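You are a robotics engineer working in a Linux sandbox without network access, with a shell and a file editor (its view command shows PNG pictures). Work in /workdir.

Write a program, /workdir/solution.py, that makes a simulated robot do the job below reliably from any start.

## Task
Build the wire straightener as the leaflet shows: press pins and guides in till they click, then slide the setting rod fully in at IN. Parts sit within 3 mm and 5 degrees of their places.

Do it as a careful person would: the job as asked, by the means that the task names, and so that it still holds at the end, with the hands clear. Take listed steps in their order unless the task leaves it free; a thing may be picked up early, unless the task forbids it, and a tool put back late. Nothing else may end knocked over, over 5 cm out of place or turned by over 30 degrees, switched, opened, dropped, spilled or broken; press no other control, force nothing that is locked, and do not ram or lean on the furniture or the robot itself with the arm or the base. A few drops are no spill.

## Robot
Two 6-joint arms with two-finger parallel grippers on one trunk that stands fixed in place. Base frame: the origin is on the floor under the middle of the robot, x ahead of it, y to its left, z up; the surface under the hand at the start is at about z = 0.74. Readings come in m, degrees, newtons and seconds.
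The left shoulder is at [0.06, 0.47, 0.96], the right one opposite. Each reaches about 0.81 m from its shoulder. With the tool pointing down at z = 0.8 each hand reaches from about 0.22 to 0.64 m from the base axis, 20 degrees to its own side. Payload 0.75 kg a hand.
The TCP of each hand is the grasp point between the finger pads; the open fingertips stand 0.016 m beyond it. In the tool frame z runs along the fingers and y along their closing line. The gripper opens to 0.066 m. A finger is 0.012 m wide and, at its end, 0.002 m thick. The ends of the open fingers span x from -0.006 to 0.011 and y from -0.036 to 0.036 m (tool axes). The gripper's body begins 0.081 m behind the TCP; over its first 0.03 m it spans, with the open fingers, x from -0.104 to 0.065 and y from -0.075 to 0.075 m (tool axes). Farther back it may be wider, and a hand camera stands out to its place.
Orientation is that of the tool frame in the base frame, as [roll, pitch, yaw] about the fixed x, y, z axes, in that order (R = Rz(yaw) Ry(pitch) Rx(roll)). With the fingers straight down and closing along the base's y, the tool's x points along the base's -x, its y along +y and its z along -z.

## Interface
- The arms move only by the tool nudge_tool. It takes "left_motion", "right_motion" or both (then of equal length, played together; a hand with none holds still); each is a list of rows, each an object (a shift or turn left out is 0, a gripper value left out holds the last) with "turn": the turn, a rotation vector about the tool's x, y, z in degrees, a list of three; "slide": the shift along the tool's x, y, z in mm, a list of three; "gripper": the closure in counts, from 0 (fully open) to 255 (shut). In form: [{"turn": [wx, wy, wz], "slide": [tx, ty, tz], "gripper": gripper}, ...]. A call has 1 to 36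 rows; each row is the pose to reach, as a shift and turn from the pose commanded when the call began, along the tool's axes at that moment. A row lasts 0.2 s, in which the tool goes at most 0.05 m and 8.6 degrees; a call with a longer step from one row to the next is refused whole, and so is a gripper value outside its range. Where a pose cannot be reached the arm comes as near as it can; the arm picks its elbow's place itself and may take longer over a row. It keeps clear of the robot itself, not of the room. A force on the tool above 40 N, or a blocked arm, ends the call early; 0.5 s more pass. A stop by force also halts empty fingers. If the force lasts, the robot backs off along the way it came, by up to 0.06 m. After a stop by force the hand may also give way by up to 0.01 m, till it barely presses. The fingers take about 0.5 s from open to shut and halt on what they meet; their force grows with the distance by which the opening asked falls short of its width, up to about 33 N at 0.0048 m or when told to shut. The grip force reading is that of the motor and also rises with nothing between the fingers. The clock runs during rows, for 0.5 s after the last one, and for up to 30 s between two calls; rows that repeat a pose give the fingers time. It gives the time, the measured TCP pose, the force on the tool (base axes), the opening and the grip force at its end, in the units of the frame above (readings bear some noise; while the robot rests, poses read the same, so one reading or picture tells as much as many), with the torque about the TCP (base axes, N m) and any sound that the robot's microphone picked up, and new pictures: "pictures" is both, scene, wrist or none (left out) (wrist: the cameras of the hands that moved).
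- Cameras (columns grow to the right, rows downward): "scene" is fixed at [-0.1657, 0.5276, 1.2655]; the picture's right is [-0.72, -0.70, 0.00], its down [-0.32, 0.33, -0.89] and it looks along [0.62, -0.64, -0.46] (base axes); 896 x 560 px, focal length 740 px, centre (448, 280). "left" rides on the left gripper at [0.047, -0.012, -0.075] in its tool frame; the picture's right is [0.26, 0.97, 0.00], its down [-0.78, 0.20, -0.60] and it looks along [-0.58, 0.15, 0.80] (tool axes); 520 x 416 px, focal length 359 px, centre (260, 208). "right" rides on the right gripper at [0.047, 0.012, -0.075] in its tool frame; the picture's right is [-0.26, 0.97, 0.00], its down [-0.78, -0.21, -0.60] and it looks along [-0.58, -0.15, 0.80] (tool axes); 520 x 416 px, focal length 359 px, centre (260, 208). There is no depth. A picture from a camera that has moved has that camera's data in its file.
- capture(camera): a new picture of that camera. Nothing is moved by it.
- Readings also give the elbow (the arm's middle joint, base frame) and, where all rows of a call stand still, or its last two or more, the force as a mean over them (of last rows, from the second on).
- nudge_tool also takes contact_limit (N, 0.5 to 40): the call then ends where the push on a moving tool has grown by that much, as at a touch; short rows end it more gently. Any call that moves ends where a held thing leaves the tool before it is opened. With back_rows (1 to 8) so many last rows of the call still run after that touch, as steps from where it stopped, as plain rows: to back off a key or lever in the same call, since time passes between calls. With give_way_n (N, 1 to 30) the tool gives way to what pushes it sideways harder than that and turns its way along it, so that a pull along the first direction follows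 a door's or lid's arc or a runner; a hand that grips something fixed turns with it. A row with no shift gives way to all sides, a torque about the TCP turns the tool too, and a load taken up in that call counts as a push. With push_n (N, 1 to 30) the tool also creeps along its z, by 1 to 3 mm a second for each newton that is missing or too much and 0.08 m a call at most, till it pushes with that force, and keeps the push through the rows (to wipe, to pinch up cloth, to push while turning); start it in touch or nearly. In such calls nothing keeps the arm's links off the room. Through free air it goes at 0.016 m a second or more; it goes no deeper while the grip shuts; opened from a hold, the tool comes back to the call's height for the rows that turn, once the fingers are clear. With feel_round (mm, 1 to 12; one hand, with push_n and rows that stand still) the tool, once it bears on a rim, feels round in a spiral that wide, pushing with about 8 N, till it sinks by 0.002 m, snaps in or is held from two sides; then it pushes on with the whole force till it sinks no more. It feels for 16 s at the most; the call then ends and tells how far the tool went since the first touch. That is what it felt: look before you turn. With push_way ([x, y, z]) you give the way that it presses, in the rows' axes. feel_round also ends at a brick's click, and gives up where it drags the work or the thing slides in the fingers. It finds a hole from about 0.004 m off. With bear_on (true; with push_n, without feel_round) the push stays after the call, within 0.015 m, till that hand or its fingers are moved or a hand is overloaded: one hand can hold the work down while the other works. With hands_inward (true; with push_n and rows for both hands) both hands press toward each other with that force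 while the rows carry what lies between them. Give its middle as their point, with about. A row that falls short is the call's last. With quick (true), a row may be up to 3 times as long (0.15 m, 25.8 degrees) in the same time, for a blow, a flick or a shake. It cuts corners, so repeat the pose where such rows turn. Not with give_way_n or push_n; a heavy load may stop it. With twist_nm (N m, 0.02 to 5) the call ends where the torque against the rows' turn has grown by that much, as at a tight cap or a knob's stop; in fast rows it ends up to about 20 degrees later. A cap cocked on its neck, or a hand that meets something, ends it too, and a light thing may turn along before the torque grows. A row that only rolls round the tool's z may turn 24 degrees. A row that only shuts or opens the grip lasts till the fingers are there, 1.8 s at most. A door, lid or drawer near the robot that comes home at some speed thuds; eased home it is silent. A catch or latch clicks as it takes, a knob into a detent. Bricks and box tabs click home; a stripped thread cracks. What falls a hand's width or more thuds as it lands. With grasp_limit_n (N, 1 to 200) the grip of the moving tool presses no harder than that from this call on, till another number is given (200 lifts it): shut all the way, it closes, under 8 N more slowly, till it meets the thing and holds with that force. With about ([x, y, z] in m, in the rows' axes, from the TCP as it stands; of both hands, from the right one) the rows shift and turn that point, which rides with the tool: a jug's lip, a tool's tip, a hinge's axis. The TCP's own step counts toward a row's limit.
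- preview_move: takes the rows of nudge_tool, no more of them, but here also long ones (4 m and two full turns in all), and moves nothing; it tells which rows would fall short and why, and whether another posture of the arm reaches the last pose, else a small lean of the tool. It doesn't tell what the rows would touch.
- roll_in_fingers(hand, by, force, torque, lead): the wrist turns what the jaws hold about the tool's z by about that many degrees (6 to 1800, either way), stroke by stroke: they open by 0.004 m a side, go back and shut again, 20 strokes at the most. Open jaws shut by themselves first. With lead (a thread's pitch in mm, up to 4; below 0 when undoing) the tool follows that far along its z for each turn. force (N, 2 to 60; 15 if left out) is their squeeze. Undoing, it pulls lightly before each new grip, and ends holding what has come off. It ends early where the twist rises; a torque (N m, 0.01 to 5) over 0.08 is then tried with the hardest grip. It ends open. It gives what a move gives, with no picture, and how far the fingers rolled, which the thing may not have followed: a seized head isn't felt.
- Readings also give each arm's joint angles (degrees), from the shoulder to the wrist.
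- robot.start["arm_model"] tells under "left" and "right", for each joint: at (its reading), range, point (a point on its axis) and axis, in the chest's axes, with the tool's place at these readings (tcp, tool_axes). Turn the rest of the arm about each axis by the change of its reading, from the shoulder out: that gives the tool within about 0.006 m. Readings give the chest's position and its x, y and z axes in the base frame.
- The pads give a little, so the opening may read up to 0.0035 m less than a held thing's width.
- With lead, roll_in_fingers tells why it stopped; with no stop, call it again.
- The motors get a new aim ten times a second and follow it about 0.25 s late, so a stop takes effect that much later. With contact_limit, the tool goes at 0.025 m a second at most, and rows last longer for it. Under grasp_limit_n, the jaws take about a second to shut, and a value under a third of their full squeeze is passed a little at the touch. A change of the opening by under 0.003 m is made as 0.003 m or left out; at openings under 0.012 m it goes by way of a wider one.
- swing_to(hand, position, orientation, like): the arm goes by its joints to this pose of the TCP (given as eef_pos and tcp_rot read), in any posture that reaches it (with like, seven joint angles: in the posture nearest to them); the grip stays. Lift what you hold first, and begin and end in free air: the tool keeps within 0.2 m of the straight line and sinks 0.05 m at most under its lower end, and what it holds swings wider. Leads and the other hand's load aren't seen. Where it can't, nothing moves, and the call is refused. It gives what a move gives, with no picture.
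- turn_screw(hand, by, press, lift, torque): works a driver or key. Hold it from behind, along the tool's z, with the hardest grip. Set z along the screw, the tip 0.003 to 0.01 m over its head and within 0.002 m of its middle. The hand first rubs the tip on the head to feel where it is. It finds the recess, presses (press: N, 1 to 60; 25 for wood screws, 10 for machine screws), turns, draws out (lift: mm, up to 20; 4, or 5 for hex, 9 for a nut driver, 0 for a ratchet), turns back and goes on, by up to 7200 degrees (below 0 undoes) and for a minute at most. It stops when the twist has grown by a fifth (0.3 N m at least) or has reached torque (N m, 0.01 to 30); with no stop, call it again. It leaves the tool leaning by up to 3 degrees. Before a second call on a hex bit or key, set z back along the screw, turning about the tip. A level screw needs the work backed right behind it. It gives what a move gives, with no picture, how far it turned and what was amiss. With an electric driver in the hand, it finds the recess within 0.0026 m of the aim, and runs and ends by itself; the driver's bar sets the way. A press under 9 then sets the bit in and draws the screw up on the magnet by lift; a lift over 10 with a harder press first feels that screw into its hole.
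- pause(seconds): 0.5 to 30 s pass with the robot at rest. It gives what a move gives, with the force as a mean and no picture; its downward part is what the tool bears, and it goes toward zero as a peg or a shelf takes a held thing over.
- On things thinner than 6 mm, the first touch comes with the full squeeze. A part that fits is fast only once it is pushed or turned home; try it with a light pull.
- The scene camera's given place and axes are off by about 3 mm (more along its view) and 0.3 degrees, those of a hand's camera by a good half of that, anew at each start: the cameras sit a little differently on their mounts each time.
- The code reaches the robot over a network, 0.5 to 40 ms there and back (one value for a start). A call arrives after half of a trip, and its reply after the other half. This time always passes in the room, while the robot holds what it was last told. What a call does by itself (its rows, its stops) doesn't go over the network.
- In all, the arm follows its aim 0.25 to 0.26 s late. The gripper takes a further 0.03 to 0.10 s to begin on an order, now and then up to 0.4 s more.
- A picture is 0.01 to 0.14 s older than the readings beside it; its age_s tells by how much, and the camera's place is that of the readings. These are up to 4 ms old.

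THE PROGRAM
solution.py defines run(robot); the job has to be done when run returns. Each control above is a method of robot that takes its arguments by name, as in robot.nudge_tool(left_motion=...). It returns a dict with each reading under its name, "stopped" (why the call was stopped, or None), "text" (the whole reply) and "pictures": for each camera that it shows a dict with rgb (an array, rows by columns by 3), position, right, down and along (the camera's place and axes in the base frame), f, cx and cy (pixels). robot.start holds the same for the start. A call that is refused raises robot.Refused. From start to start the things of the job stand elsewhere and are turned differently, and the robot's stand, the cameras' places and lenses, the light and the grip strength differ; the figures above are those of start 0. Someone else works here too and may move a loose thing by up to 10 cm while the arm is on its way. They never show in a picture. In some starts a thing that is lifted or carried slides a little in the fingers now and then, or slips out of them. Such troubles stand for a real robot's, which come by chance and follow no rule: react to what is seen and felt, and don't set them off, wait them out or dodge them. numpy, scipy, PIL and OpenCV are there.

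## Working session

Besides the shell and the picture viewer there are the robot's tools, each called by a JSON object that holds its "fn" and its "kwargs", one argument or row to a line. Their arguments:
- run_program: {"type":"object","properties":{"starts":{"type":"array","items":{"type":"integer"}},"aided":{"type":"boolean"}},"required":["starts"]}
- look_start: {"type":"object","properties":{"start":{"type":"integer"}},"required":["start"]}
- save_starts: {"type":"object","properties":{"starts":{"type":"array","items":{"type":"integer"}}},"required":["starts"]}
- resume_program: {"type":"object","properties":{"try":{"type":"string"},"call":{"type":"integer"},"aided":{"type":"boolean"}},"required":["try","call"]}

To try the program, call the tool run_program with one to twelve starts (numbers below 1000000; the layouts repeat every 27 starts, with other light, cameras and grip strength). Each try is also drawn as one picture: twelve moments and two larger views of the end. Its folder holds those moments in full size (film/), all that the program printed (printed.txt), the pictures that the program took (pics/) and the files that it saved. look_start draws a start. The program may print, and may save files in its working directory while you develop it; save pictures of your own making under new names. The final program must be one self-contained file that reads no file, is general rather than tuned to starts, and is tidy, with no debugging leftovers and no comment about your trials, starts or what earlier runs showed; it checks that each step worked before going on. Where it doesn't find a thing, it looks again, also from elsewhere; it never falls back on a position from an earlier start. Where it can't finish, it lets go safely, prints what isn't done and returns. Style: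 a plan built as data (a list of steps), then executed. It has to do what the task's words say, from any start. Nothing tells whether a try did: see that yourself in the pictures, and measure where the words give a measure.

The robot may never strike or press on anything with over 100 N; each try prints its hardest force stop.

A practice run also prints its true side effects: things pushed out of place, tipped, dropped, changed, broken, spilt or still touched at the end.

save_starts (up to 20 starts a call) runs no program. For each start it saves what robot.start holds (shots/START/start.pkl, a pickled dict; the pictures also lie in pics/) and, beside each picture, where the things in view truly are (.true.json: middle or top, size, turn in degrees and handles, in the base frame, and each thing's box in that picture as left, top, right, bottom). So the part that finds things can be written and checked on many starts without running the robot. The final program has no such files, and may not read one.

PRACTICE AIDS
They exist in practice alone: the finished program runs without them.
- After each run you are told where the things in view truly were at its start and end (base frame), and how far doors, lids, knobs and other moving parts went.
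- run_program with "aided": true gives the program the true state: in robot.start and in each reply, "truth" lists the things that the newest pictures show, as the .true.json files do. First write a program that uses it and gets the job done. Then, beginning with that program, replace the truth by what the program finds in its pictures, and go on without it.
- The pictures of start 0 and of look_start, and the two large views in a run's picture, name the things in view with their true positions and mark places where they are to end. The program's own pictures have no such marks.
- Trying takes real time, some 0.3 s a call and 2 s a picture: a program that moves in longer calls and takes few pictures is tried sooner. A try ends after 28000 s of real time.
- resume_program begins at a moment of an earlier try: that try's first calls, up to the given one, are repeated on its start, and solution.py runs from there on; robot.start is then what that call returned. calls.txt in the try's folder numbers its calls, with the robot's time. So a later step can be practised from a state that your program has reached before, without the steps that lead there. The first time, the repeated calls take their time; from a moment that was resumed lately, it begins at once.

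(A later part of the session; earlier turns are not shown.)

```bash
cd /workdir; cat src/m_work.py
```

```text
# ------------------------------------------------------------------ handling parts

STILL, SLID = (1.5, 0.6, 2, 0.6, 0.6, 0.6), (4, 0.8, 4, 1.5, 14, 1.5)   # spreads of a part in the fingers


@dataclass
class Hold:
    """A part in a hand."""
    arm: Arm
    part: Thing         # in the tool's frame
    width: float
    seat: Seat = None   # the seat that it has entered

    @property
    def thing(self):
        return Thing(self.part.model, self.arm.tool() @ self.part.pose)

    @property
    def shape(self):
        return Shape(carry(self.part.pose, self.part.model.shape.points), self.part.solids)

    def tool_for(self, pose):
        return pose @ invert(self.part.pose)

    def foot(self, pose):
        """The point of the tool frame that is the middle of the part's underside at a pose."""
        heights = carry(pose, self.part.model.shape.points)[:, Z]
        return self.shape.points[heights < heights.min() + 0.5].mean(0)


def squared(approach, held):
    """Where a part ends up in the fingers: as nominal along and about the closing line, else where it lay."""
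    offset = untwist(invert(approach) @ invert(held) @ shift(*PAD))
    return shift(offset[0], 0.0, offset[2]) @ turn(Y, offset[4]) @ shift(*-PAD) @ held


class Handler(Explorer):
    """Picks parts up and puts them down."""

    def __init__(self, robot):
        super().__init__(robot)
        self.hold = None
        self.aimed = []   # the arm with the tool pose that it last went for

    @cached_property
    def planner(self):
        return Planner(self.arms, self.scene)

    def obstacles(self, arm):
        return super().obstacles(arm) + (self.hold.thing.solids if self.hold and self.hold.arm is not arm else [])

    def opening_for(self, arm, tool, width, *without):
        """The opening that leaves as much room outside the fingers as between them and the part."""
        obstacles = self.scene.near(place_of(tool), 150.0, *without)
        extras = np.arange(4.0, 17.0, 2.0)
        gaps = [arm.gaps(moved(tool, 3.0 * UP)[None], width + extra, obstacles)[0] for extra in extras]
        return width + extras[np.argmax(np.minimum(extras / 2, gaps) + 0.01 * extras)]

    def standoff(self, arm, tool):
        """A posture a little way back from a tool pose, from where its camera sees the place."""
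        poses = moved(tool @ shift(z=np.array([-40, -32, -25, -10, 0, 0])), np.outer([0, 8, 14, 28, 30, 20], UP))
        q = arm.joints_for(poses)
        room = np.minimum(arm.gaps(poses, arm.opening, self.obstacles(arm)), 6.0)
        return q[np.argmax(np.where(arm.can_take(q), room, NO) - 0.5 * np.arange(len(q)))]

    def refit(self, thing, view):
        """Corrects a loose part's pose from a close picture; strikes it off the map if it is not there."""
        others = self.scene.near(thing.place, 120.0, thing)
        found = fit_part(thing.model, thing.pose, [view], (2, 2, 0.6, 1.5, 1.5, 4), others, draws=400)
        log('  refit', thing.model.name, place_of(found.pose) - thing.place, '%.2f %d' % (found.support, found.count))  #DBG
        show('refit', [view], thing.model, found.pose, others)  #DBG
        if found.support < thing.model.support - 0.05:
            self.scene.forget(thing)
            raise Missing(thing.place, view)
        before, thing.pose = thing.pose, found.pose
        if angle_between(before[:3, Z], found.pose[:3, Z]) > 25:
            raise Setback("the %s lies otherwise than thought" % thing.model.name)

    def grasp(self, move, locate):
        """Shuts the fingers on a part after a close look at it; gives the hold."""
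        arm, thing = move.arm, move.thing
        self.aimed = [(arm, thing.pose @ move.approach)]
        self.park(self.other(arm))
        self.rig.grip(arm, min(OPEN, move.width + 24.0))
        locate(thing, self.view_from(arm, self.standoff(arm, thing.pose @ move.approach)))
        tool = thing.pose @ move.approach
        askew = abs((move.approach @ move.held)[Y, Y]) < 0.99
        opening = self.opening_for(arm, tool, move.width + 4.0 * askew, thing)
        self.rig.grip(arm, opening)
        self.rig.track(arm, tool @ shift(z=np.array([-24.0, -12.0, 0.0])))
        miss = self.rig.settle(arm, tool, PAD, np.array([1.5, 0.25 * (opening - move.width), 1.5]))
        if length(miss) > 4.5:
            raise Setback("the fingers do not get to the %s" % thing.model.name)
        self.rig.grip(arm, 0.0)
        log('  gripped %.1f of %.1f from %.1f' % (arm.opening, move.width, opening), miss)  #DBG
        if not -3.0 < arm.opening - move.width < 1.0:
            raise Setback("the fingers missed the %s" % thing.model.name)
        return Hold(arm, Thing(thing.model, squared(move.approach @ invert(tool) @ arm.tool(), move.held)), move.width)

    def pick(self, move):
        self.hold = self.grasp(move, self.refit)
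        self.scene.forget(move.thing)
        self.lift()

    def lift(self):
        arm = self.hold.arm
        self.gauge([self.look(arm, self.rig.glide(arm, moved(arm.tool(), LIFT * UP), picture=True, rests=1))])

    def gauge(self, views, others=(), spread=STILL):
        """Measures how the part sits in the fingers."""
        hold, tool = self.hold, self.hold.arm.tool()
        if hold.arm.opening < 5.0:
            self.hold = None
            raise Missing(hold.thing.place, views[0])
        still, slid = (fit(hold.part.model, hold.thing.pose, views, spread, others, tool, draws)
                       for spread, draws in ((spread, 800), (SLID, 1500)))
        found = slid if slid.support > still.support + 0.12 else still
        log('  gauge', untwist(shift(*-PAD) @ invert(tool) @ found.pose @ invert(hold.part.pose) @ shift(*PAD)), '%.2f %.2f %d' % (still.support, slid.support, found.count))  #DBG
        show('gauge', views, hold.part.model, found.pose, others)  #DBG
        if found.support > 0.45:
            hold.part.pose = invert(tool) @ found.pose

    def face(self, way, lift=LIFT):
        """Of the frames that leave the part in hand the same, chooses the best for going a way."""
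        hold = self.hold
        turned = self.planner.delivery(hold.arm, hold.part, hold.width, way, lift)
        if turned is None:
            raise Setback("the %s has slid in the fingers" % hold.part.model.name)
        hold.part.pose = hold.part.pose @ invert(turned)
        self.aimed = [(hold.arm, hold.tool_for(way[0][0]))]

    def carry_over(self, pose, height):
        """Takes the part in hand to some height over a pose, and gives a picture from there."""
        hold = self.hold
        return self.view_from(hold.arm, hold.arm.joints_for(moved(hold.tool_for(pose), height * UP)), hold.shape)

    def put_down(self, stop):
        hold, arm = self.hold, self.hold.arm
        self.face([(stop,)])
        self.gauge([self.carry_over(stop, LIFT)])
        tool, foot = hold.tool_for(stop), hold.foot(stop)
        goal = carry(tool, foot[None])[0]
        self.rig.track(arm, moved(tool, np.outer([14, 3], UP)))
        self.rig.sink(arm, foot, goal[Z] - 2.0)
        thing = Thing(hold.part.model, moved(stop, (arm.point(foot) - goal) * [1, 1, 0]))
        thing.pose = moved(thing.pose, -self.scene.clearance(thing) * UP)
        self.refit(thing, self.release(thing))

    def release(self, thing):
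        """Leaves the part in hand, puts it on the map as the given thing, and gives a picture of it."""
        hold, self.hold = self.hold, None
        opening = self.opening_for(hold.arm, hold.arm.tool(), hold.width)
        if hold.seat:
            self.scene.fitted[hold.seat] = thing
        else:
            self.scene.loose.append(thing)
        return self.let_go(hold.arm, opening)

    def let_go(self, arm, opening):
        """Opens the fingers, draws them back and up, and gives a picture from there."""
        self.rig.relax(arm)
        self.rig.grip(arm, opening)
        tool = arm.tool()
        self.rig.glide(arm, moved(tool @ shift(z=-8.0), 8.0 * UP), 0.15)
        back = self.standoff(arm, moved(tool, 10.0 * UP))
        return self.look(arm, self.rig.follow(arm, back[None], pace=0.3, picture=True, rests=1))

    def come_clear(self):
        """Empties the hand and takes it out from among the parts."""
        hold, arm = self.hold, self.rig.working
        if hold and hold.seat:
            self.release(hold.thing)
        elif hold:
            if hold.thing.place[Z] < BENCH + 60.0:
                with suppress(Setback):
                    self.lift()
            if self.hold:
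                self.put_down(self.planner.any_stop(hold.arm, hold.part, hold.width))
        elif arm.point(PAD)[Z] < BENCH + 55.0:
            with suppress(Setback):
                self.let_go(arm, min(OPEN, arm.opening + 7.0))


# ------------------------------------------------------------------ fitting parts into the bed

BED_STILL, BED_PUSHED = (1.5, 1.5, 1.0, 0.3, 0.3, 0.5), (6, 6, 1.0, 0.3, 0.3, 3)
IN_SEAT, BY_SEAT = (0.4, 0.4, 1.5, 1.5, 1.5, 1), (3, 3, 4, 6, 6, 6)
GENTLY, FIRMLY = (2, 5, 8), (4, 8, 12, 16, 20, 24, 28, 31)   # newtons
TIP = np.array([[0.0, 0.0, -ROD_TIP]])


class Fitter(Handler):
    """Sets parts into the bed and checks them."""

    def __init__(self, robot):
        super().__init__(robot)
        self.presses = Counter()   # how often each part has been pressed

    def screens(self, *without):
        """What may hide things in the bed from a camera."""
        return self.scene.near(self.scene.bed.place, 200.0, *without) + (self.hold.thing.solids if self.hold else [])

    def sight_bed(self, view, pushed=False):
        """The bed's pose as a camera sees it."""
        scene, whole, others = self.scene, self.scene.assembly(), self.screens(*self.scene.firm())
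        found = fit(whole, scene.bed.pose, [view], BED_STILL, others, draws=400)
        if pushed and found.support < 0.6:
            farther = fit(whole, scene.bed.pose, [view], BED_PUSHED, others, draws=1500)
            found = farther if farther.support > found.support + 0.05 else found
        log('  bed', untwist(invert(scene.bed.pose) @ found.pose), '%.2f %d' % (found.support, found.count))  #DBG
        show('bed', [view], whole, found.pose, others)  #DBG
        if found.support < 0.42:
            raise Setback("the bed is not where it was")
        return found.pose

    def follow_bed(self, view):
        """Like `sight_bed`, and brings the map up to date."""
        bed = self.sight_bed(view, pushed=True)
        self.scene.move_bed(bed)
        return bed

    def anchor(self, view):
        """Follows the bed in a picture, and gives that with its camera moved to agree with the map."""
        bed = self.follow_bed(view)
        return view.shifted(self.scene.bed.pose @ invert(bed))

    def anchored(self, views):
        """Those pictures that show the bed, with their cameras moved to agree with the map."""
        shifted = []
        for view in views:
            with suppress(Setback):
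                shifted.append(view.shifted(self.scene.bed.pose @ invert(self.sight_bed(view))))
        return shifted

    def measure(self, seat, views):
        """Looks in anchored pictures for a seat's part, along its way in."""
        thing, home = self.scene.fitted[seat], self.scene.bed.pose @ seat.pose
        heights = (invert(home) @ thing.pose)[Z, 3] + np.arange(-9.0, 9.1, 3.0)
        found = max((fit_part(seat.model, home @ shift(z=height), views, IN_SEAT, self.screens(thing), home, 60)
                     for height in np.unique(heights.clip(0.0, seat.depth))), key=lambda found: found.merit)
        log('  CHECK', seat.model.name, np.array(seat.stance(invert(self.scene.bed.pose) @ found.pose)), '%.2f %d' % (found.support, found.count), len(views))  #DBG
        show('check', views, seat.model, found.pose, self.screens(thing))  #DBG
        return found

    def judge(self, seat, pose):
        """Notes from its measured pose whether a part is at home, stands proud in its seat, or lies loose."""
        scene, thing = self.scene, self.scene.fitted[seat]
        height, miss, tilt = seat.stance(invert(scene.bed.pose) @ pose)
        if height > seat.depth + 1.0 or miss > 3.0 or tilt > 14.0:
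            scene.forget(thing)
            scene.loose.append(Thing(thing.model, pose))
        else:
            at_home = height < seat.leeway and tilt < min(9.0, 300.0 / seat.depth) and (self.presses[thing] or not seat.clicks)
            scene.put(seat, None if at_home else max(height, 0.0))

    def check(self, seat, view):
        """Judges a part that was just left in its seat, from the hand's picture and one from the side."""
        found = self.measure(seat, [self.anchor(view)] + self.anchored([self.side_view(view.arm)]))
        if found.support < 0.5 or seat.stance(invert(self.scene.bed.pose) @ found.pose)[1] > 2.5:
            raise Missing(place_of(found.pose), view)
        self.judge(seat, found.pose)

    def mouth(self, seat, view, bed):
        """The pose at which a part first meets its seat, going by the part beneath if a picture shows that."""
        pose = bed @ seat.pose @ shift(z=seat.depth)
        if seat.under:
            nominal, others = bed @ seat.under.pose, self.screens(self.scene.fitted[seat.under])
            lean = 4.0 if seat.under.model is BUSH else 1.0
            found = fit(seat.under.model, nominal, [view], (0.7, 0.7, 0.3, lean, lean, 0), others, draws=200)
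            log('    under', untwist(invert(nominal) @ found.pose), '%.2f %d' % (found.support, found.count))  #DBG
            show('under', [view], seat.under.model, found.pose, others)  #DBG
            if found.support > 0.6 and found.count > 20:
                return found.pose @ invert(nominal) @ pose
        return pose

    def cross_check(self, view, side):
        """Settles with a picture from the side how the part in hand is turned; gives the fit in that picture."""
        hold, tool = self.hold, self.hold.arm.tool()
        model, pose = hold.part.model, hold.thing.pose
        others = self.scene.near(hold.thing.place, 200.0)
        offset = place_of(fit(model, pose, [side], (1.5, 1.5, 1.5, 0.8, 2, 0.8), others, tool, 600).pose - pose)
        pivot, angles = tool @ shift(*hold.part.place), np.arange(-15.0, 15.1, 3.0)
        fits = [(fit(model, turned, [view], (1.5, 0.6, 2, 0.6, 0.1, 0.6), (), tool, 60),
                 fit(model, moved(turned, offset), [side], (1, 1, 1, 0.8, 0.1, 0.8), others, tool, 60))
                for turned in pivot @ turn(Y, angles) @ invert(pivot) @ pose]
        supports = np.convolve([own.support + seen.support for own, seen in fits], [0.25, 0.5, 0.25], "same")
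        own, seen = fits[np.argmax(supports - 0.004 * abs(angles) - 0.02 * (angles != 0))]
        log('  cross', angles[np.argmax(supports - 0.004 * abs(angles) - 0.02 * (angles != 0))], (100 * supports).astype(int), place_of(seen.pose - own.pose), '%.2f %d %.2f %d' % (own.support, own.count, seen.support, seen.count))  #DBG
        show('side', [side], model, seen.pose, others)  #DBG
        if own.support > 0.45:
            hold.part.pose = invert(tool) @ own.pose
        return seen

    def sight_entry(self, seat):
        """The tool pose that brings the part in hand to its seat's mouth, from two lines of sight."""
        hold, arm = self.hold, self.hold.arm
        view, side = self.look(arm), self.side_view(arm)
        self.gauge([view])
        part, bed = self.cross_check(view, side), self.follow_bed(view)
        sightings = [(view, hold.thing.pose, bed)]
        if part.support > 0.5 and part.count > 15:
            with suppress(Setback):
                sightings.append((side, part.pose, self.sight_bed(side)))
        sole = shift(z=seat.model.shape.points[:, Z].min())
        ways = [place_of((self.mouth(seat, view, bed) - part) @ sole) for view, part, bed in sightings]
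        way = triangulated(np.array(ways), np.array([view.eye - hold.thing.place for view, *_ in sightings]))
        log('  ENTRY', *ways, way)  #DBG
        pose = bed @ seat.pose @ shift(z=seat.depth)
        return hold.tool_for(moved(pose, place_of((hold.thing.pose - pose) @ sole) + way))

    def land(self, seat):
        """Lowers the part in hand onto its seat's mouth; gives the tool pose there, or None if it is off."""
        arm, tool = self.hold.arm, self.sight_entry(seat)
        foot = self.hold.foot(seat.pose)
        self.rig.aim(arm, tool, foot, 0.6)
        self.rig.sink(arm, foot, carry(tool, foot[None])[0, Z] - 2.6)
        way = carry(tool, foot[None])[0] - arm.point(foot)
        log('  LANDED', seat.model.name, -way, 'tilt %.0f' % angle_between(tool[:3, Z], -UP))  #DBG
        if way[Z] < 2.2:
            tool, foot = self.sight_entry(seat), self.hold.foot(seat.pose)
            way = carry(tool, foot[None])[0] - arm.point(foot)
        return tool if way[Z] > 2.2 or length(way[:2]) < 1.5 else None

    def set_in(self, seat):
        """Lowers the part in hand into its seat, watched by the other hand, and lets go."""
        hold, arm, mouth = self.hold, self.hold.arm, seat.pose @ shift(z=seat.depth)
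        self.face(self.planner.way_into(seat), seat.lift)
        view = self.carry_over(self.scene.bed.pose @ mouth, 18.0)
        self.gauge([view])
        bed, clicks = self.follow_bed(view), self.rig.clicks
        tool, last = hold.tool_for(bed @ mouth), hold.tool_for(bed @ seat.pose @ shift(z=seat.way[0]))
        sight = unit(place_of(tool @ arm.lens() - bed @ mouth))
        self.post(self.other(arm), carry(bed @ mouth @ shift(z=5.0), seat.model.core[::3]),
                  [*arm.joints_for(np.array([moved(tool, 5.0 * UP), last])), self.standoff(arm, moved(last, 10.0 * UP))],
                  lambda rays: length(np.cross(rays, sight)) * (1.0 - 0.3 * (rays[:, Z] > 0.9)))
        for _ in range(5):
            self.rig.hover(arm, tool, hold.foot(mouth))
            self.rig.aim(arm, tool, hold.foot(mouth), 2.0)
            entry = self.land(seat)
            if entry is not None:
                sunk = self.rig.bear_down(arm, entry, hold.foot(mouth), seat.depth - seat.way[0], GENTLY)
                log('  SUNK %.1f of %.1f' % (sunk, seat.depth - seat.way[0]))  #DBG
                if sunk > min(0.6 * seat.depth, 3.4):
                    hold.seat = seat
                    view = self.release(Thing(seat.model, self.scene.bed.pose @ mouth @ shift(z=-min(sunk, seat.depth))))
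                    return self.scene.put(seat, None) if self.rig.clicks > clicks else self.check(seat, view)
                tool = entry
        self.rig.hover(arm, tool, hold.foot(mouth))
        raise Setback("the %s does not go in" % seat.model.name)

    def press(self, seat):
        """Presses a part with the shut fingertips; tells whether it clicked."""
        thing, clicks = self.scene.fitted[seat], self.rig.clicks
        arm, tool, tip = self.planner.presser(thing)
        self.aimed, grip = [(arm, tool)], invert(self.scene.bed.pose) @ tool
        self.park(self.other(arm))
        self.rig.grip(arm, 36.0)
        tool = self.follow_bed(self.view_from(arm, self.standoff(arm, tool))) @ grip
        height = seat.stance(invert(self.scene.bed.pose) @ thing.pose)[0]
        self.rig.grip(arm, 0.0)
        self.rig.glide(arm, moved(tool, 16.0 * UP), 0.2)
        self.rig.hover(arm, tool, tip)
        self.rig.aim(arm, tool, tip, 1.0)
        self.rig.sink(arm, tip, carry(tool, tip[None])[0, Z] - height - 2.0)
        sunk = self.rig.bear_down(arm, tool, tip, height + 8.0, FIRMLY if seat.clicks else GENTLY)
        log('  PRESSED %.1f of %.1f' % (sunk, height), self.rig.clicks - clicks)  #DBG
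        self.presses[thing] += 1
        self.rig.relax(arm)
        self.rig.glide(arm, moved(arm.tool(), 25.0 * UP), 0.2)
        return self.rig.clicks > clicks

    def sight_rod(self, *earlier):
        """Measures the rod in hand from the side, and in earlier pictures given in the tool's frame."""
        hold, tool = self.hold, self.hold.arm.tool()
        views = [self.anchor(self.side_view(hold.arm))] + [view.shifted(tool) for view in earlier]
        self.gauge(views, self.scene.near(self.scene.bed.place, 200.0), (1.5, 1.5, 1.5, 1.2, 1.2, 1.2))
        log('  ROD', np.array(WIRE_PATH.stance(invert(self.scene.bed.pose) @ self.hold.thing.pose)), 'tip', carry(invert(self.scene.bed.pose) @ self.hold.thing.pose, TIP)[0] - [-85, 0, 7.5], 'handle', place_of(invert(self.scene.bed.pose) @ self.hold.thing.pose) - [-100, 0, 7.5], 'bed', self.scene.bed.place[:2], heading(self.scene.bed.pose[:3, X]), self.rig.reply[self.hold.arm.hand + '_ft_force'])  #DBG
        return WIRE_PATH.stance(invert(self.scene.bed.pose) @ hold.thing.pose)

    def rod_tools(self, left):
        """Tool poses that hold the rod on the wire's path at distances from home."""
        return self.hold.tool_for(self.scene.bed.pose @ WIRE_PATH.pose @ shift(z=np.array(left, float)))

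    def watch_rod(self, direction):
        """Posts the other hand to look at the rod's way in from about a direction, or from its opposite."""
        arm, path = self.hold.arm, self.scene.bed.pose @ WIRE_PATH.pose
        postures = [arm.joints, *arm.joints_for(self.rod_tools(np.linspace(0, WIRE_PATH.way[-1], 4)))]
        self.post(self.other(arm), carry(path, np.outer([0, 20, 45, 70], UP)), postures,
                  lambda rays: 3.0 * abs(rays @ unit(direction)))

    def thread(self, seat):
        """Puts the tip of the rod in hand into the first guide, then slides the rod in."""
        hold, arm = self.hold, self.hold.arm
        self.face(self.planner.way_into(seat), seat.lift)
        self.gauge([self.carry_over(self.scene.bed.pose @ seat.pose @ shift(z=seat.way[-1]), 15.0)])
        for _ in range(4):
            self.watch_rod(self.scene.bed.pose[:3, Y])
            view = self.anchor(self.side_view(arm))
            self.watch_rod(np.cross(self.scene.bed.pose[:3, X], view.eye - self.scene.bed.place))
            first, trim = view.shifted(invert(arm.tool())), 0.0
            for ahead in (26, 14, 6):
                self.sight_rod(first)
                trim = self.rig.track(arm, self.rod_tools([seat.depth + ahead]), trim)
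            self.sight_rod(first)
            self.rig.settle(arm, self.rod_tools(seat.depth + 6), carry(hold.part.pose, TIP)[0], 1.2)
            trim = self.rig.track(arm, self.rod_tools(seat.depth + np.array([1, -4, -10])), trim)
            left, miss, _ = self.sight_rod(first)
            if left < seat.depth - 6.0 and miss < 2.5:
                hold.seat = seat
                return self.slide(trim)
            self.rig.track(arm, self.rod_tools(seat.depth + np.array([10, 30])))
        raise Setback("the rod does not go in")

    def rod_left(self):
        """How far the rod in hand is from home, with the bed sighted anew."""
        view = self.anchor(self.side_view(self.hold.arm))  #DBG
        show('slide', [view], ROD, self.hold.thing.pose, self.scene.near(self.scene.bed.place, 200.0))  #DBG
        log('  ROD', np.array(WIRE_PATH.stance(invert(self.scene.bed.pose) @ self.hold.thing.pose)), 'tip', carry(invert(self.scene.bed.pose) @ self.hold.thing.pose, TIP)[0] - [-85, 0, 7.5], 'handle', place_of(invert(self.scene.bed.pose) @ self.hold.thing.pose) - [-100, 0, 7.5], 'bed', self.scene.bed.place[:2], heading(self.scene.bed.pose[:3, X]), self.rig.reply[self.hold.arm.hand + '_ft_force'])  #DBG
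        self.follow_bed(self.side_view(self.hold.arm))  #FINAL
        return WIRE_PATH.stance(invert(self.scene.bed.pose) @ self.hold.thing.pose)[0]

    def slide(self, trim=0.0):
        """Slides the rod in hand home along the wire's path, with a new run where it sticks, and lets go."""
        hold, left = self.hold, self.rod_left()
        for run_up in (0.0, 10.0, 20.0):
            if run_up:
                trim = self.rig.track(hold.arm, self.rod_tools([left + run_up]))
            left, before = left + run_up, np.inf
            while 0.5 < left < before - 1.0:
                stations = np.linspace(left, max(left - 30.0, 10.0) if left > 14.0 else -2.5, 3)[1:]
                trim = self.rig.track(hold.arm, self.rod_tools(stations), trim)
                left, before = self.rod_left(), left
            if left < 1.5:
                break
        self.check(hold.seat, self.release(hold.thing))

    def slide_on(self, seat):
        """Takes the rod again where it sticks out of the bed, and slides it further."""
        thing = self.scene.fitted[seat]
        move = self.planner.regrip(thing, [(thing.pose, thing), (self.scene.bed.pose @ seat.pose, thing)])
        if move.worth == NO:
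            raise Setback("the rod cannot be taken again")
        self.hold = self.grasp(move, self.refit)
        self.hold.seat, self.hold.part.pose = seat, invert(move.arm.tool()) @ thing.pose
        self.scene.forget(thing)
        self.watch_rod(self.scene.bed.pose[:3, Y])
        self.slide()
```

```bash
cd /workdir; cat src/k_eyes.py src/z_run.py
```

```text
# ------------------------------------------------------------------ looking about

SURVEY = ((-110, 250), (10, 270), (130, 240), (140, 110), (130, -10),
          (20, 60), (10, 170), (-110, 120), (-110, -10), (30, -80))   # ahead of and aside from the middle


class Explorer:
    """Moves the arms through free air, and makes and mends the map."""

    def __init__(self, robot):
        self.rig = Rig(robot)
        self.arms = self.rig.arms
        self.scene = self.calibration = None
        self.tints = {}
        self.unmapped = []   # room to keep out of while there is no map
        self.camera = given_camera(robot.start["pictures"]["scene"])
        self.first_views = ([self.rig.scene_view(self.camera, robot.start)]
                            + [self.look(arm, robot.start) for arm in self.arms])

    def other(self, arm):
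        return self.arms[arm is self.arms[0]]

    def obstacles(self, arm):
        return (self.scene.solids() if self.scene else self.unmapped) + self.other(arm).solids()

    def travel(self, arm, goal, load=None, **options):
        """Goes to a posture by a free way."""
        if np.isnan(goal).any():
            raise Setback("out of reach")
        if not arm.sure:
            q, c = arm.joints, arm.command  #DBG
            with suppress(Setback):
                self.rig.swing(arm, arm.joints)
            log('    RESYNC lag', 10 * (q - c), 'moved', 10 * (arm.joints - q))  #DBG
        path = route(arm, goal, self.obstacles(arm), load)
        if path is None:
            raise Setback("no free way for the %s arm" % arm.hand)
        return self.rig.follow(arm, path, **options)

    def travel_to_best(self, arm, postures, worth, obstacles, **options):
        """Goes to the best of some postures that has a free way; gives the reply, or None if none has."""
        for goal in postures[np.argsort(-worth)[:10]]:
            if route(arm, goal, obstacles) is not None:
                return self.travel(arm, goal, **options)
        return None

    def park(self, arm):
        if not parked(arm):
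            self.travel(arm, PARKED)

    def look(self, arm, reply=None):
        view = self.rig.hand_view(arm, reply)
        view.tint = self.tints.get(arm, view.tint)
        return view

    def view_from(self, arm, goal, load=None):
        return self.look(arm, self.travel(arm, goal, load, picture=True, rests=1))

    def pictures_of(self, place, count):
        """Slanting pictures of a place on the bench from several sides, by the nearer hand."""
        arm = min(self.arms, key=lambda arm: length(arm.shoulder - place))
        self.park(self.other(arm))
        self.rig.grip(arm, OPEN)
        target, obstacles, views = place * [1, 1, 0] + (BED_TOP + 10.0) * UP, self.obstacles(arm), []
        q = viewpoints(arm, target, 230.0, obstacles, (45, 60))
        for _ in range(count):
            apart = [angle_between(place_of(arm.camera(q)) - target, view.eye - target) for view in views]
            worth = np.min(apart + [np.full(len(q), 60.0)], 0) - abs(q - arm.joints).max(1) / 6.0
            reply = self.travel_to_best(arm, q, worth, obstacles, picture=True, rests=1)
            views += [self.look(arm, reply)] if reply else []
        return views

    def post(self, arm, points, postures, liking):
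        """Brings a hand's camera to watch points at which the other hand works in the given postures.

        `liking` rates the directions from which to look, from 0 to 1.
        """
        worker, middle = self.other(arm), points.mean(0)
        busy = [solid for q in postures for solid in worker.solids(q)]
        obstacles = self.obstacles(arm) + busy
        self.rig.grip(arm, OPEN)
        q = np.vstack([viewpoints(arm, middle, distance, obstacles, (25, 40, 55, 75))
                       for distance in (180.0, 230.0, 290.0)])
        room = np.min([solid.distance(arm.forearm(q)).min(-1) - 30.0 for solid in busy], 0)
        room = np.minimum(room, arm.gaps(arm.tool(q), OPEN, busy, 45.0))
        q, room = q[room > 25.0], room[room > 25.0]
        eyes = place_of(arm.camera(q))
        screens = worker.solids(postures[0]) + self.scene.near(middle, 200.0)
        shown = np.mean([~np.any([solid.hides(point, eyes) for solid in screens], 0) for point in points], 0)
        across = liking(unit(eyes - middle))
        worth = across * np.sqrt(shown) - length(eyes - middle) / 600 + room / 200 - abs(q - arm.joints).max(1) / 1000
        if len(q): k = worth.argmax(); log('  post across %.2f shown %.2f at %.0f room %.0f of %d' % (across[k], shown[k], length(eyes[k] - middle), room[k], len(q)))  #DBG
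        self.travel_to_best(arm, q, worth, obstacles)

    def side_view(self, worker):
        """A picture by the hand that is posted to watch the other, else by the scene camera."""
        witness = self.other(worker)
        return self.rig.scene_view(self.calibration.scene_pose()) if parked(witness) else self.look(witness)

    def tour(self, middle):
        """Pictures of the whole bench from both hands, in postures unlike each other."""
        views = []
        for arm in self.arms:
            self.park(self.other(arm))
            self.rig.grip(arm, OPEN)
            for ahead, aside in SURVEY:
                obstacles = self.obstacles(arm)
                q = viewpoints(arm, middle + [ahead, -arm.sign * aside, 10.0], 260.0, obstacles)
                unlike = [length(q[:, 3:] - view.joints[3:]) for view in views if view.arm is arm]
                worth = (np.min(unlike + [np.full(len(q), 70.0)], 0) / 60.0
                         - 2.0 * arm.camera(q)[:, Z, Z] - abs(q - arm.joints).max(1) / 120.0)
                reply = self.travel_to_best(arm, q, worth, obstacles, picture=True, rests=1)
                views += [self.look(arm, reply)] if reply else []
            self.park(arm)
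        return views

    def survey(self):
        """Calibrates on the trays and maps the bench."""
        views = list(self.first_views)
        for aside in (0.0, -25.0, 15.0):
            for arm in self.arms:
                self.rig.swing(arm, PARKED + [aside, 0, 0, 0, 0, 0])
            views.append(self.rig.scene_view(self.camera))
            trays = find_trays([view for view in views if view.arm is None])
            if trays is not None:
                break
        else:
            raise Setback("the kit trays are not to be seen")
        x, y, _ = middle = np.append(trays[:, :2].mean(0), BENCH)
        self.unmapped = [box((0, 1200), (-1200, 1200), (600, BENCH + 80)),
                         box((x + 190, 1200), (-1200, 1200), (BENCH, 1050)),
                         box((x - 110, 1200), (-1200, y - 330), (BENCH, BENCH + 150))]
        views += self.tour(middle)
        self.calibration = Calibration(self.arms, self.camera, trays)
        used = [view for view in views if self.calibration.add(view)]
        if self.calibration.polish(views) > 0.4 or min(
                sum(view.arm is arm for view in used) for arm in self.arms) < 4:
            raise Setback("the cameras could not be calibrated")
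        self.scene = self.map_bench(views)

    def map_bench(self, views):
        scene = Scene(self.calibration.tray_poses())
        bare = scene.middle + lattice(np.arange(-160, 170, 12), np.arange(-110, 111, 12), [0])
        for camera in {view.arm for view in views}:
            hues = np.vstack([sample(view.hues, view.project(bare[view.shows(bare)]) / 2)
                              for view in views if view.arm is camera])
            tint = np.median(hues, 0)
            for _ in range(3):
                tint = np.median(hues[(abs(hues - tint) < [0.15, 0.04]).all(-1)], 0)
            self.tints[camera] = tint
        for view in views:
            view.forget()
            view.tint = self.tints[view.arm]
        scene.station = scene.find_furniture(STATION, views, (-190, 305, 0), 55, np.arange(-3, 3.1, 1))
        scene.leaflet = scene.find_furniture(LEAFLET, views, (200, 0, 0), 110, np.arange(-9, 9.1, 1.5))
        scene.bed = scene.find_block(BED, views, BED_TOP)
        scene.stand = scene.find_block(STAND, views, BENCH)
        if None in (scene.station, scene.leaflet, scene.bed, scene.stand):
            raise Setback("the bench, the leaflet, the bed or the rod's stand is not to be seen")
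        scene.find_rod(views)
        Search(scene, views, scene.middle, 400.0).run()
        return scene


# ------------------------------------------------------------------ the job

MOST_MOVES = 24   # for one seat, with those that mend setbacks


@dataclass(eq=False)
class Step:
    words: str
    action: Callable   # makes one move for a seat, or for the step if it has no seats
    seats: list = ()


class Builder(Fitter):
    """Works through the steps and mends what goes wrong."""

    def __init__(self, robot):
        super().__init__(robot)
        self.done = set()        # the finished steps among those without seats
        self.moves = Counter()   # made for each seat, or step without seats

    def prepare(self, step):
        self.survey()
        self.done.add(step)

    def make_room(self, step):
        move = self.planner.clearing()
        if move:
            self.make(move)
        else:
            self.done.add(step)

    def make(self, move):
        """Picks a part up; tells whether it is still in hand and bound for the bed."""
        log('MOVE', move.thing.model.name, move.arm.hand, move.thing.place, 'final' if move.stop is None else place_of(move.stop), 'worth %.1f' % move.worth, 'tilt %.0f' % angle_between((move.thing.pose @ move.approach)[:3, Z], -UP), 't %.0f' % self.rig.reply['time_s'])  #DBG
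        self.pick(move)
        if move.stop is not None:
            self.put_down(move.stop)
        return move.stop is None

    def fetch(self, seat):
        """Makes one move toward a seat; tells whether its part is in hand now."""
        stretch = seat.model in (GUIDE, ROD) and self.planner.awkward(seat) and self.planner.haul()
        if stretch:
            self.haul(*stretch)
            return False
        return self.make(self.planner.plan(seat))

    def haul(self, move, beds):
        """Draws the bed over the bench by one of its pins."""
        log('HAUL', move.arm.hand, self.scene.bed.place, heading(self.scene.bed.pose[:3, X]), '->', place_of(beds[-1]), heading(beds[-1, :3, X]))  #DBG
        arm = self.grasp(move, lambda pin, view: self.follow_bed(view)).arm
        grip = invert(self.scene.bed.pose) @ arm.tool()
        self.rig.track(arm, moved(beds @ grip, 2.0 * UP))
        self.scene.move_bed(arm.tool() @ invert(grip))
        self.follow_bed(self.let_go(arm, move.width + 12.0))
        log('  hauled', self.scene.bed.place, heading(self.scene.bed.pose[:3, X]))  #DBG

    def stand_in(self, seat):
        """One move for an upright part; one that will not be pressed home is taken out again."""
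        thing = self.scene.fitted.get(seat)
        if thing is None:
            if self.fetch(seat):
                self.set_in(seat)
                self.park(self.other(self.rig.working))
        elif self.presses[thing] >= 3:
            self.scene.forget(thing)
            self.scene.loose.append(thing)
        elif self.press(seat):
            self.scene.put(seat, None)
        else:
            raise Setback("the %s was not heard to go home" % seat.model.name)

    def confirm(self, step):
        """Presses the guides and pins again in turn, while fewer clicks have held than there are such parts."""
        seats = [seat for seat in GUIDES + PINS if seat in self.scene.fitted]
        if self.rig.clicks < len(seats):
            self.press(seats[(self.moves[step] - 1) % len(seats)])
        else:
            self.done.add(step)

    def slide_in(self, seat):
        """One move for the rod."""
        if seat in self.scene.fitted:
            self.slide_on(seat)
        elif self.fetch(seat):
            self.thread(seat)

    def audit(self, views, goal):
        """Checks what stands in the bed without having clicked, and whether a part has fallen into the goal."""
        scene, views = self.scene, self.anchored(views)
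        guess = None
        if isinstance(goal, Seat) and goal not in scene.fitted and goal.model is not ROD:
            guess = scene.fitted[goal] = Thing(goal.model, scene.bed.pose @ goal.pose @ shift(z=goal.way[0]))
        for seat, thing in reversed(list(scene.fitted.items())):
            if (seat.clicks and seat in scene.seated) or any(top.under is seat for top in scene.fitted):
                continue
            found = self.measure(seat, views)
            if found.support < 0.55 and thing is not guess:
                astray = fit(seat.model, found.pose, views, BY_SEAT, self.screens(thing), draws=1200)
                log('  ASTRAY', np.array(seat.stance(invert(self.scene.bed.pose) @ astray.pose)), '%.2f %d' % (astray.support, astray.count))  #DBG
                found = astray if astray.support > max(0.6, found.support + 0.1) and astray.count > 60 else found
            if found.support > (0.62 if thing is guess else 0.48) and found.count > 25:
                scene.loose = [other for other in scene.loose
                               if other.model is not seat.model or length(other.place - place_of(found.pose)) > 12.0]
                self.judge(seat, found.pose)
            elif found.count > 40 or seat not in scene.seated:
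                scene.forget(thing)

    def review(self, views, *area):
        """Brings the map of the loose parts up to date; tells whether none is lost."""
        scene = self.scene
        scene.weed(views)
        if scene.missing(ROD):
            scene.stand = scene.find_block(STAND, views, BENCH) or scene.stand
            scene.find_rod(views)
        Search(scene, views, *area).run()
        log('REVIEW missing', [scene.missing(model) for model in KIT], 'bed', scene.bed.place, heading(scene.bed.pose[:3, X]))  #DBG
        return not any(map(scene.missing, KIT))

    def recover(self, setback, goal):
        """Comes clear after a setback and looks about, farther afield if something is lost."""
        scene, missing = self.scene, isinstance(setback, Missing)
        place, *views = setback.args if missing else [self.rig.working.point(PAD)]
        self.planner.shunned += [] if missing else self.aimed
        self.aimed = []
        self.come_clear()
        before = scene.bed.place
        close = self.pictures_of(before, 3)
        if not scene.refind_bed(close) and not scene.refind_bed(self.tour(scene.middle)):
            raise Setback("the bed is not to be seen")
        if length(scene.bed.place - before) > 30.0:
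            close = self.pictures_of(scene.bed.place, 3)
        self.audit(close, goal)
        views += close + (self.pictures_of(place, 3) if length((place - scene.bed.place)[:2]) > 70.0 else [])
        if not self.review(views, place, 140.0, 0.7):
            self.review(views + self.tour(scene.middle), scene.middle, 400.0)

    def pending(self, plan):
        """What is left of the steps: a seat that is begun comes first, then the far before the near."""
        def rank(seat):
            return (seat not in self.scene.fitted, -(self.scene.bed.pose @ seat.pose)[X, 3]) if self.scene else ()

        done = self.done | (self.scene.seated if self.scene else set())
        return [(step, goal) for step in plan for goal in sorted(step.seats, key=rank) or [step] if goal not in done]

    def execute(self, plan):
        """Works through the steps, going back to any that has come undone."""
        setback = None
        while self.pending(plan):
            step, goal = self.pending(plan)[0]
            self.moves[goal] += 1
            if self.moves[goal] > (MOST_MOVES if self.scene else 3):
                break
            try:
                if setback and self.scene:
                    self.recover(setback, goal)
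                else:
                    CHECKPOINT(self, goal)  #DBG
                    step.action(self, goal)
                setback = None
            except Setback as trouble:
                log('SETBACK', type(trouble).__name__, trouble.args[0])  #DBG
                setback = trouble

    def withdraw(self):
        """Leaves both hands empty and clear."""
        for _ in range(3):
            with suppress(Setback):
                if self.scene:
                    self.come_clear()
                for arm in self.arms:
                    self.park(arm)
                return


PLAN = [Step("map the bench", Builder.prepare),
        Step("move parts away that the work would hem in", Builder.make_room),
        Step("set the five bushes into the bed", Builder.stand_in, BUSHES),
        Step("put a roller on each bush", Builder.stand_in, ROLLERS),
        Step("press the five axle pins in till they click", Builder.stand_in, PINS),
        Step("press the two wire guides in till they click", Builder.stand_in, GUIDES),
        Step("make sure that all pins and guides have clicked", Builder.confirm),
        Step("slide the setting rod fully in at IN", Builder.slide_in, [WIRE_PATH]),
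        Step("make sure that the rod has lifted no pin or guide", Builder.confirm)]


def run(robot):
    builder = Builder(robot)
    builder.execute(PLAN)
    builder.withdraw()
    left = Counter(step for step, _ in builder.pending(PLAN))
    for step, count in left.items():
        print("Not done: %s%s." % (step.words, " (%d left)" % count if len(step.seats) > 1 else ""))
    if not left:
        print("The wire straightener is built.")
```

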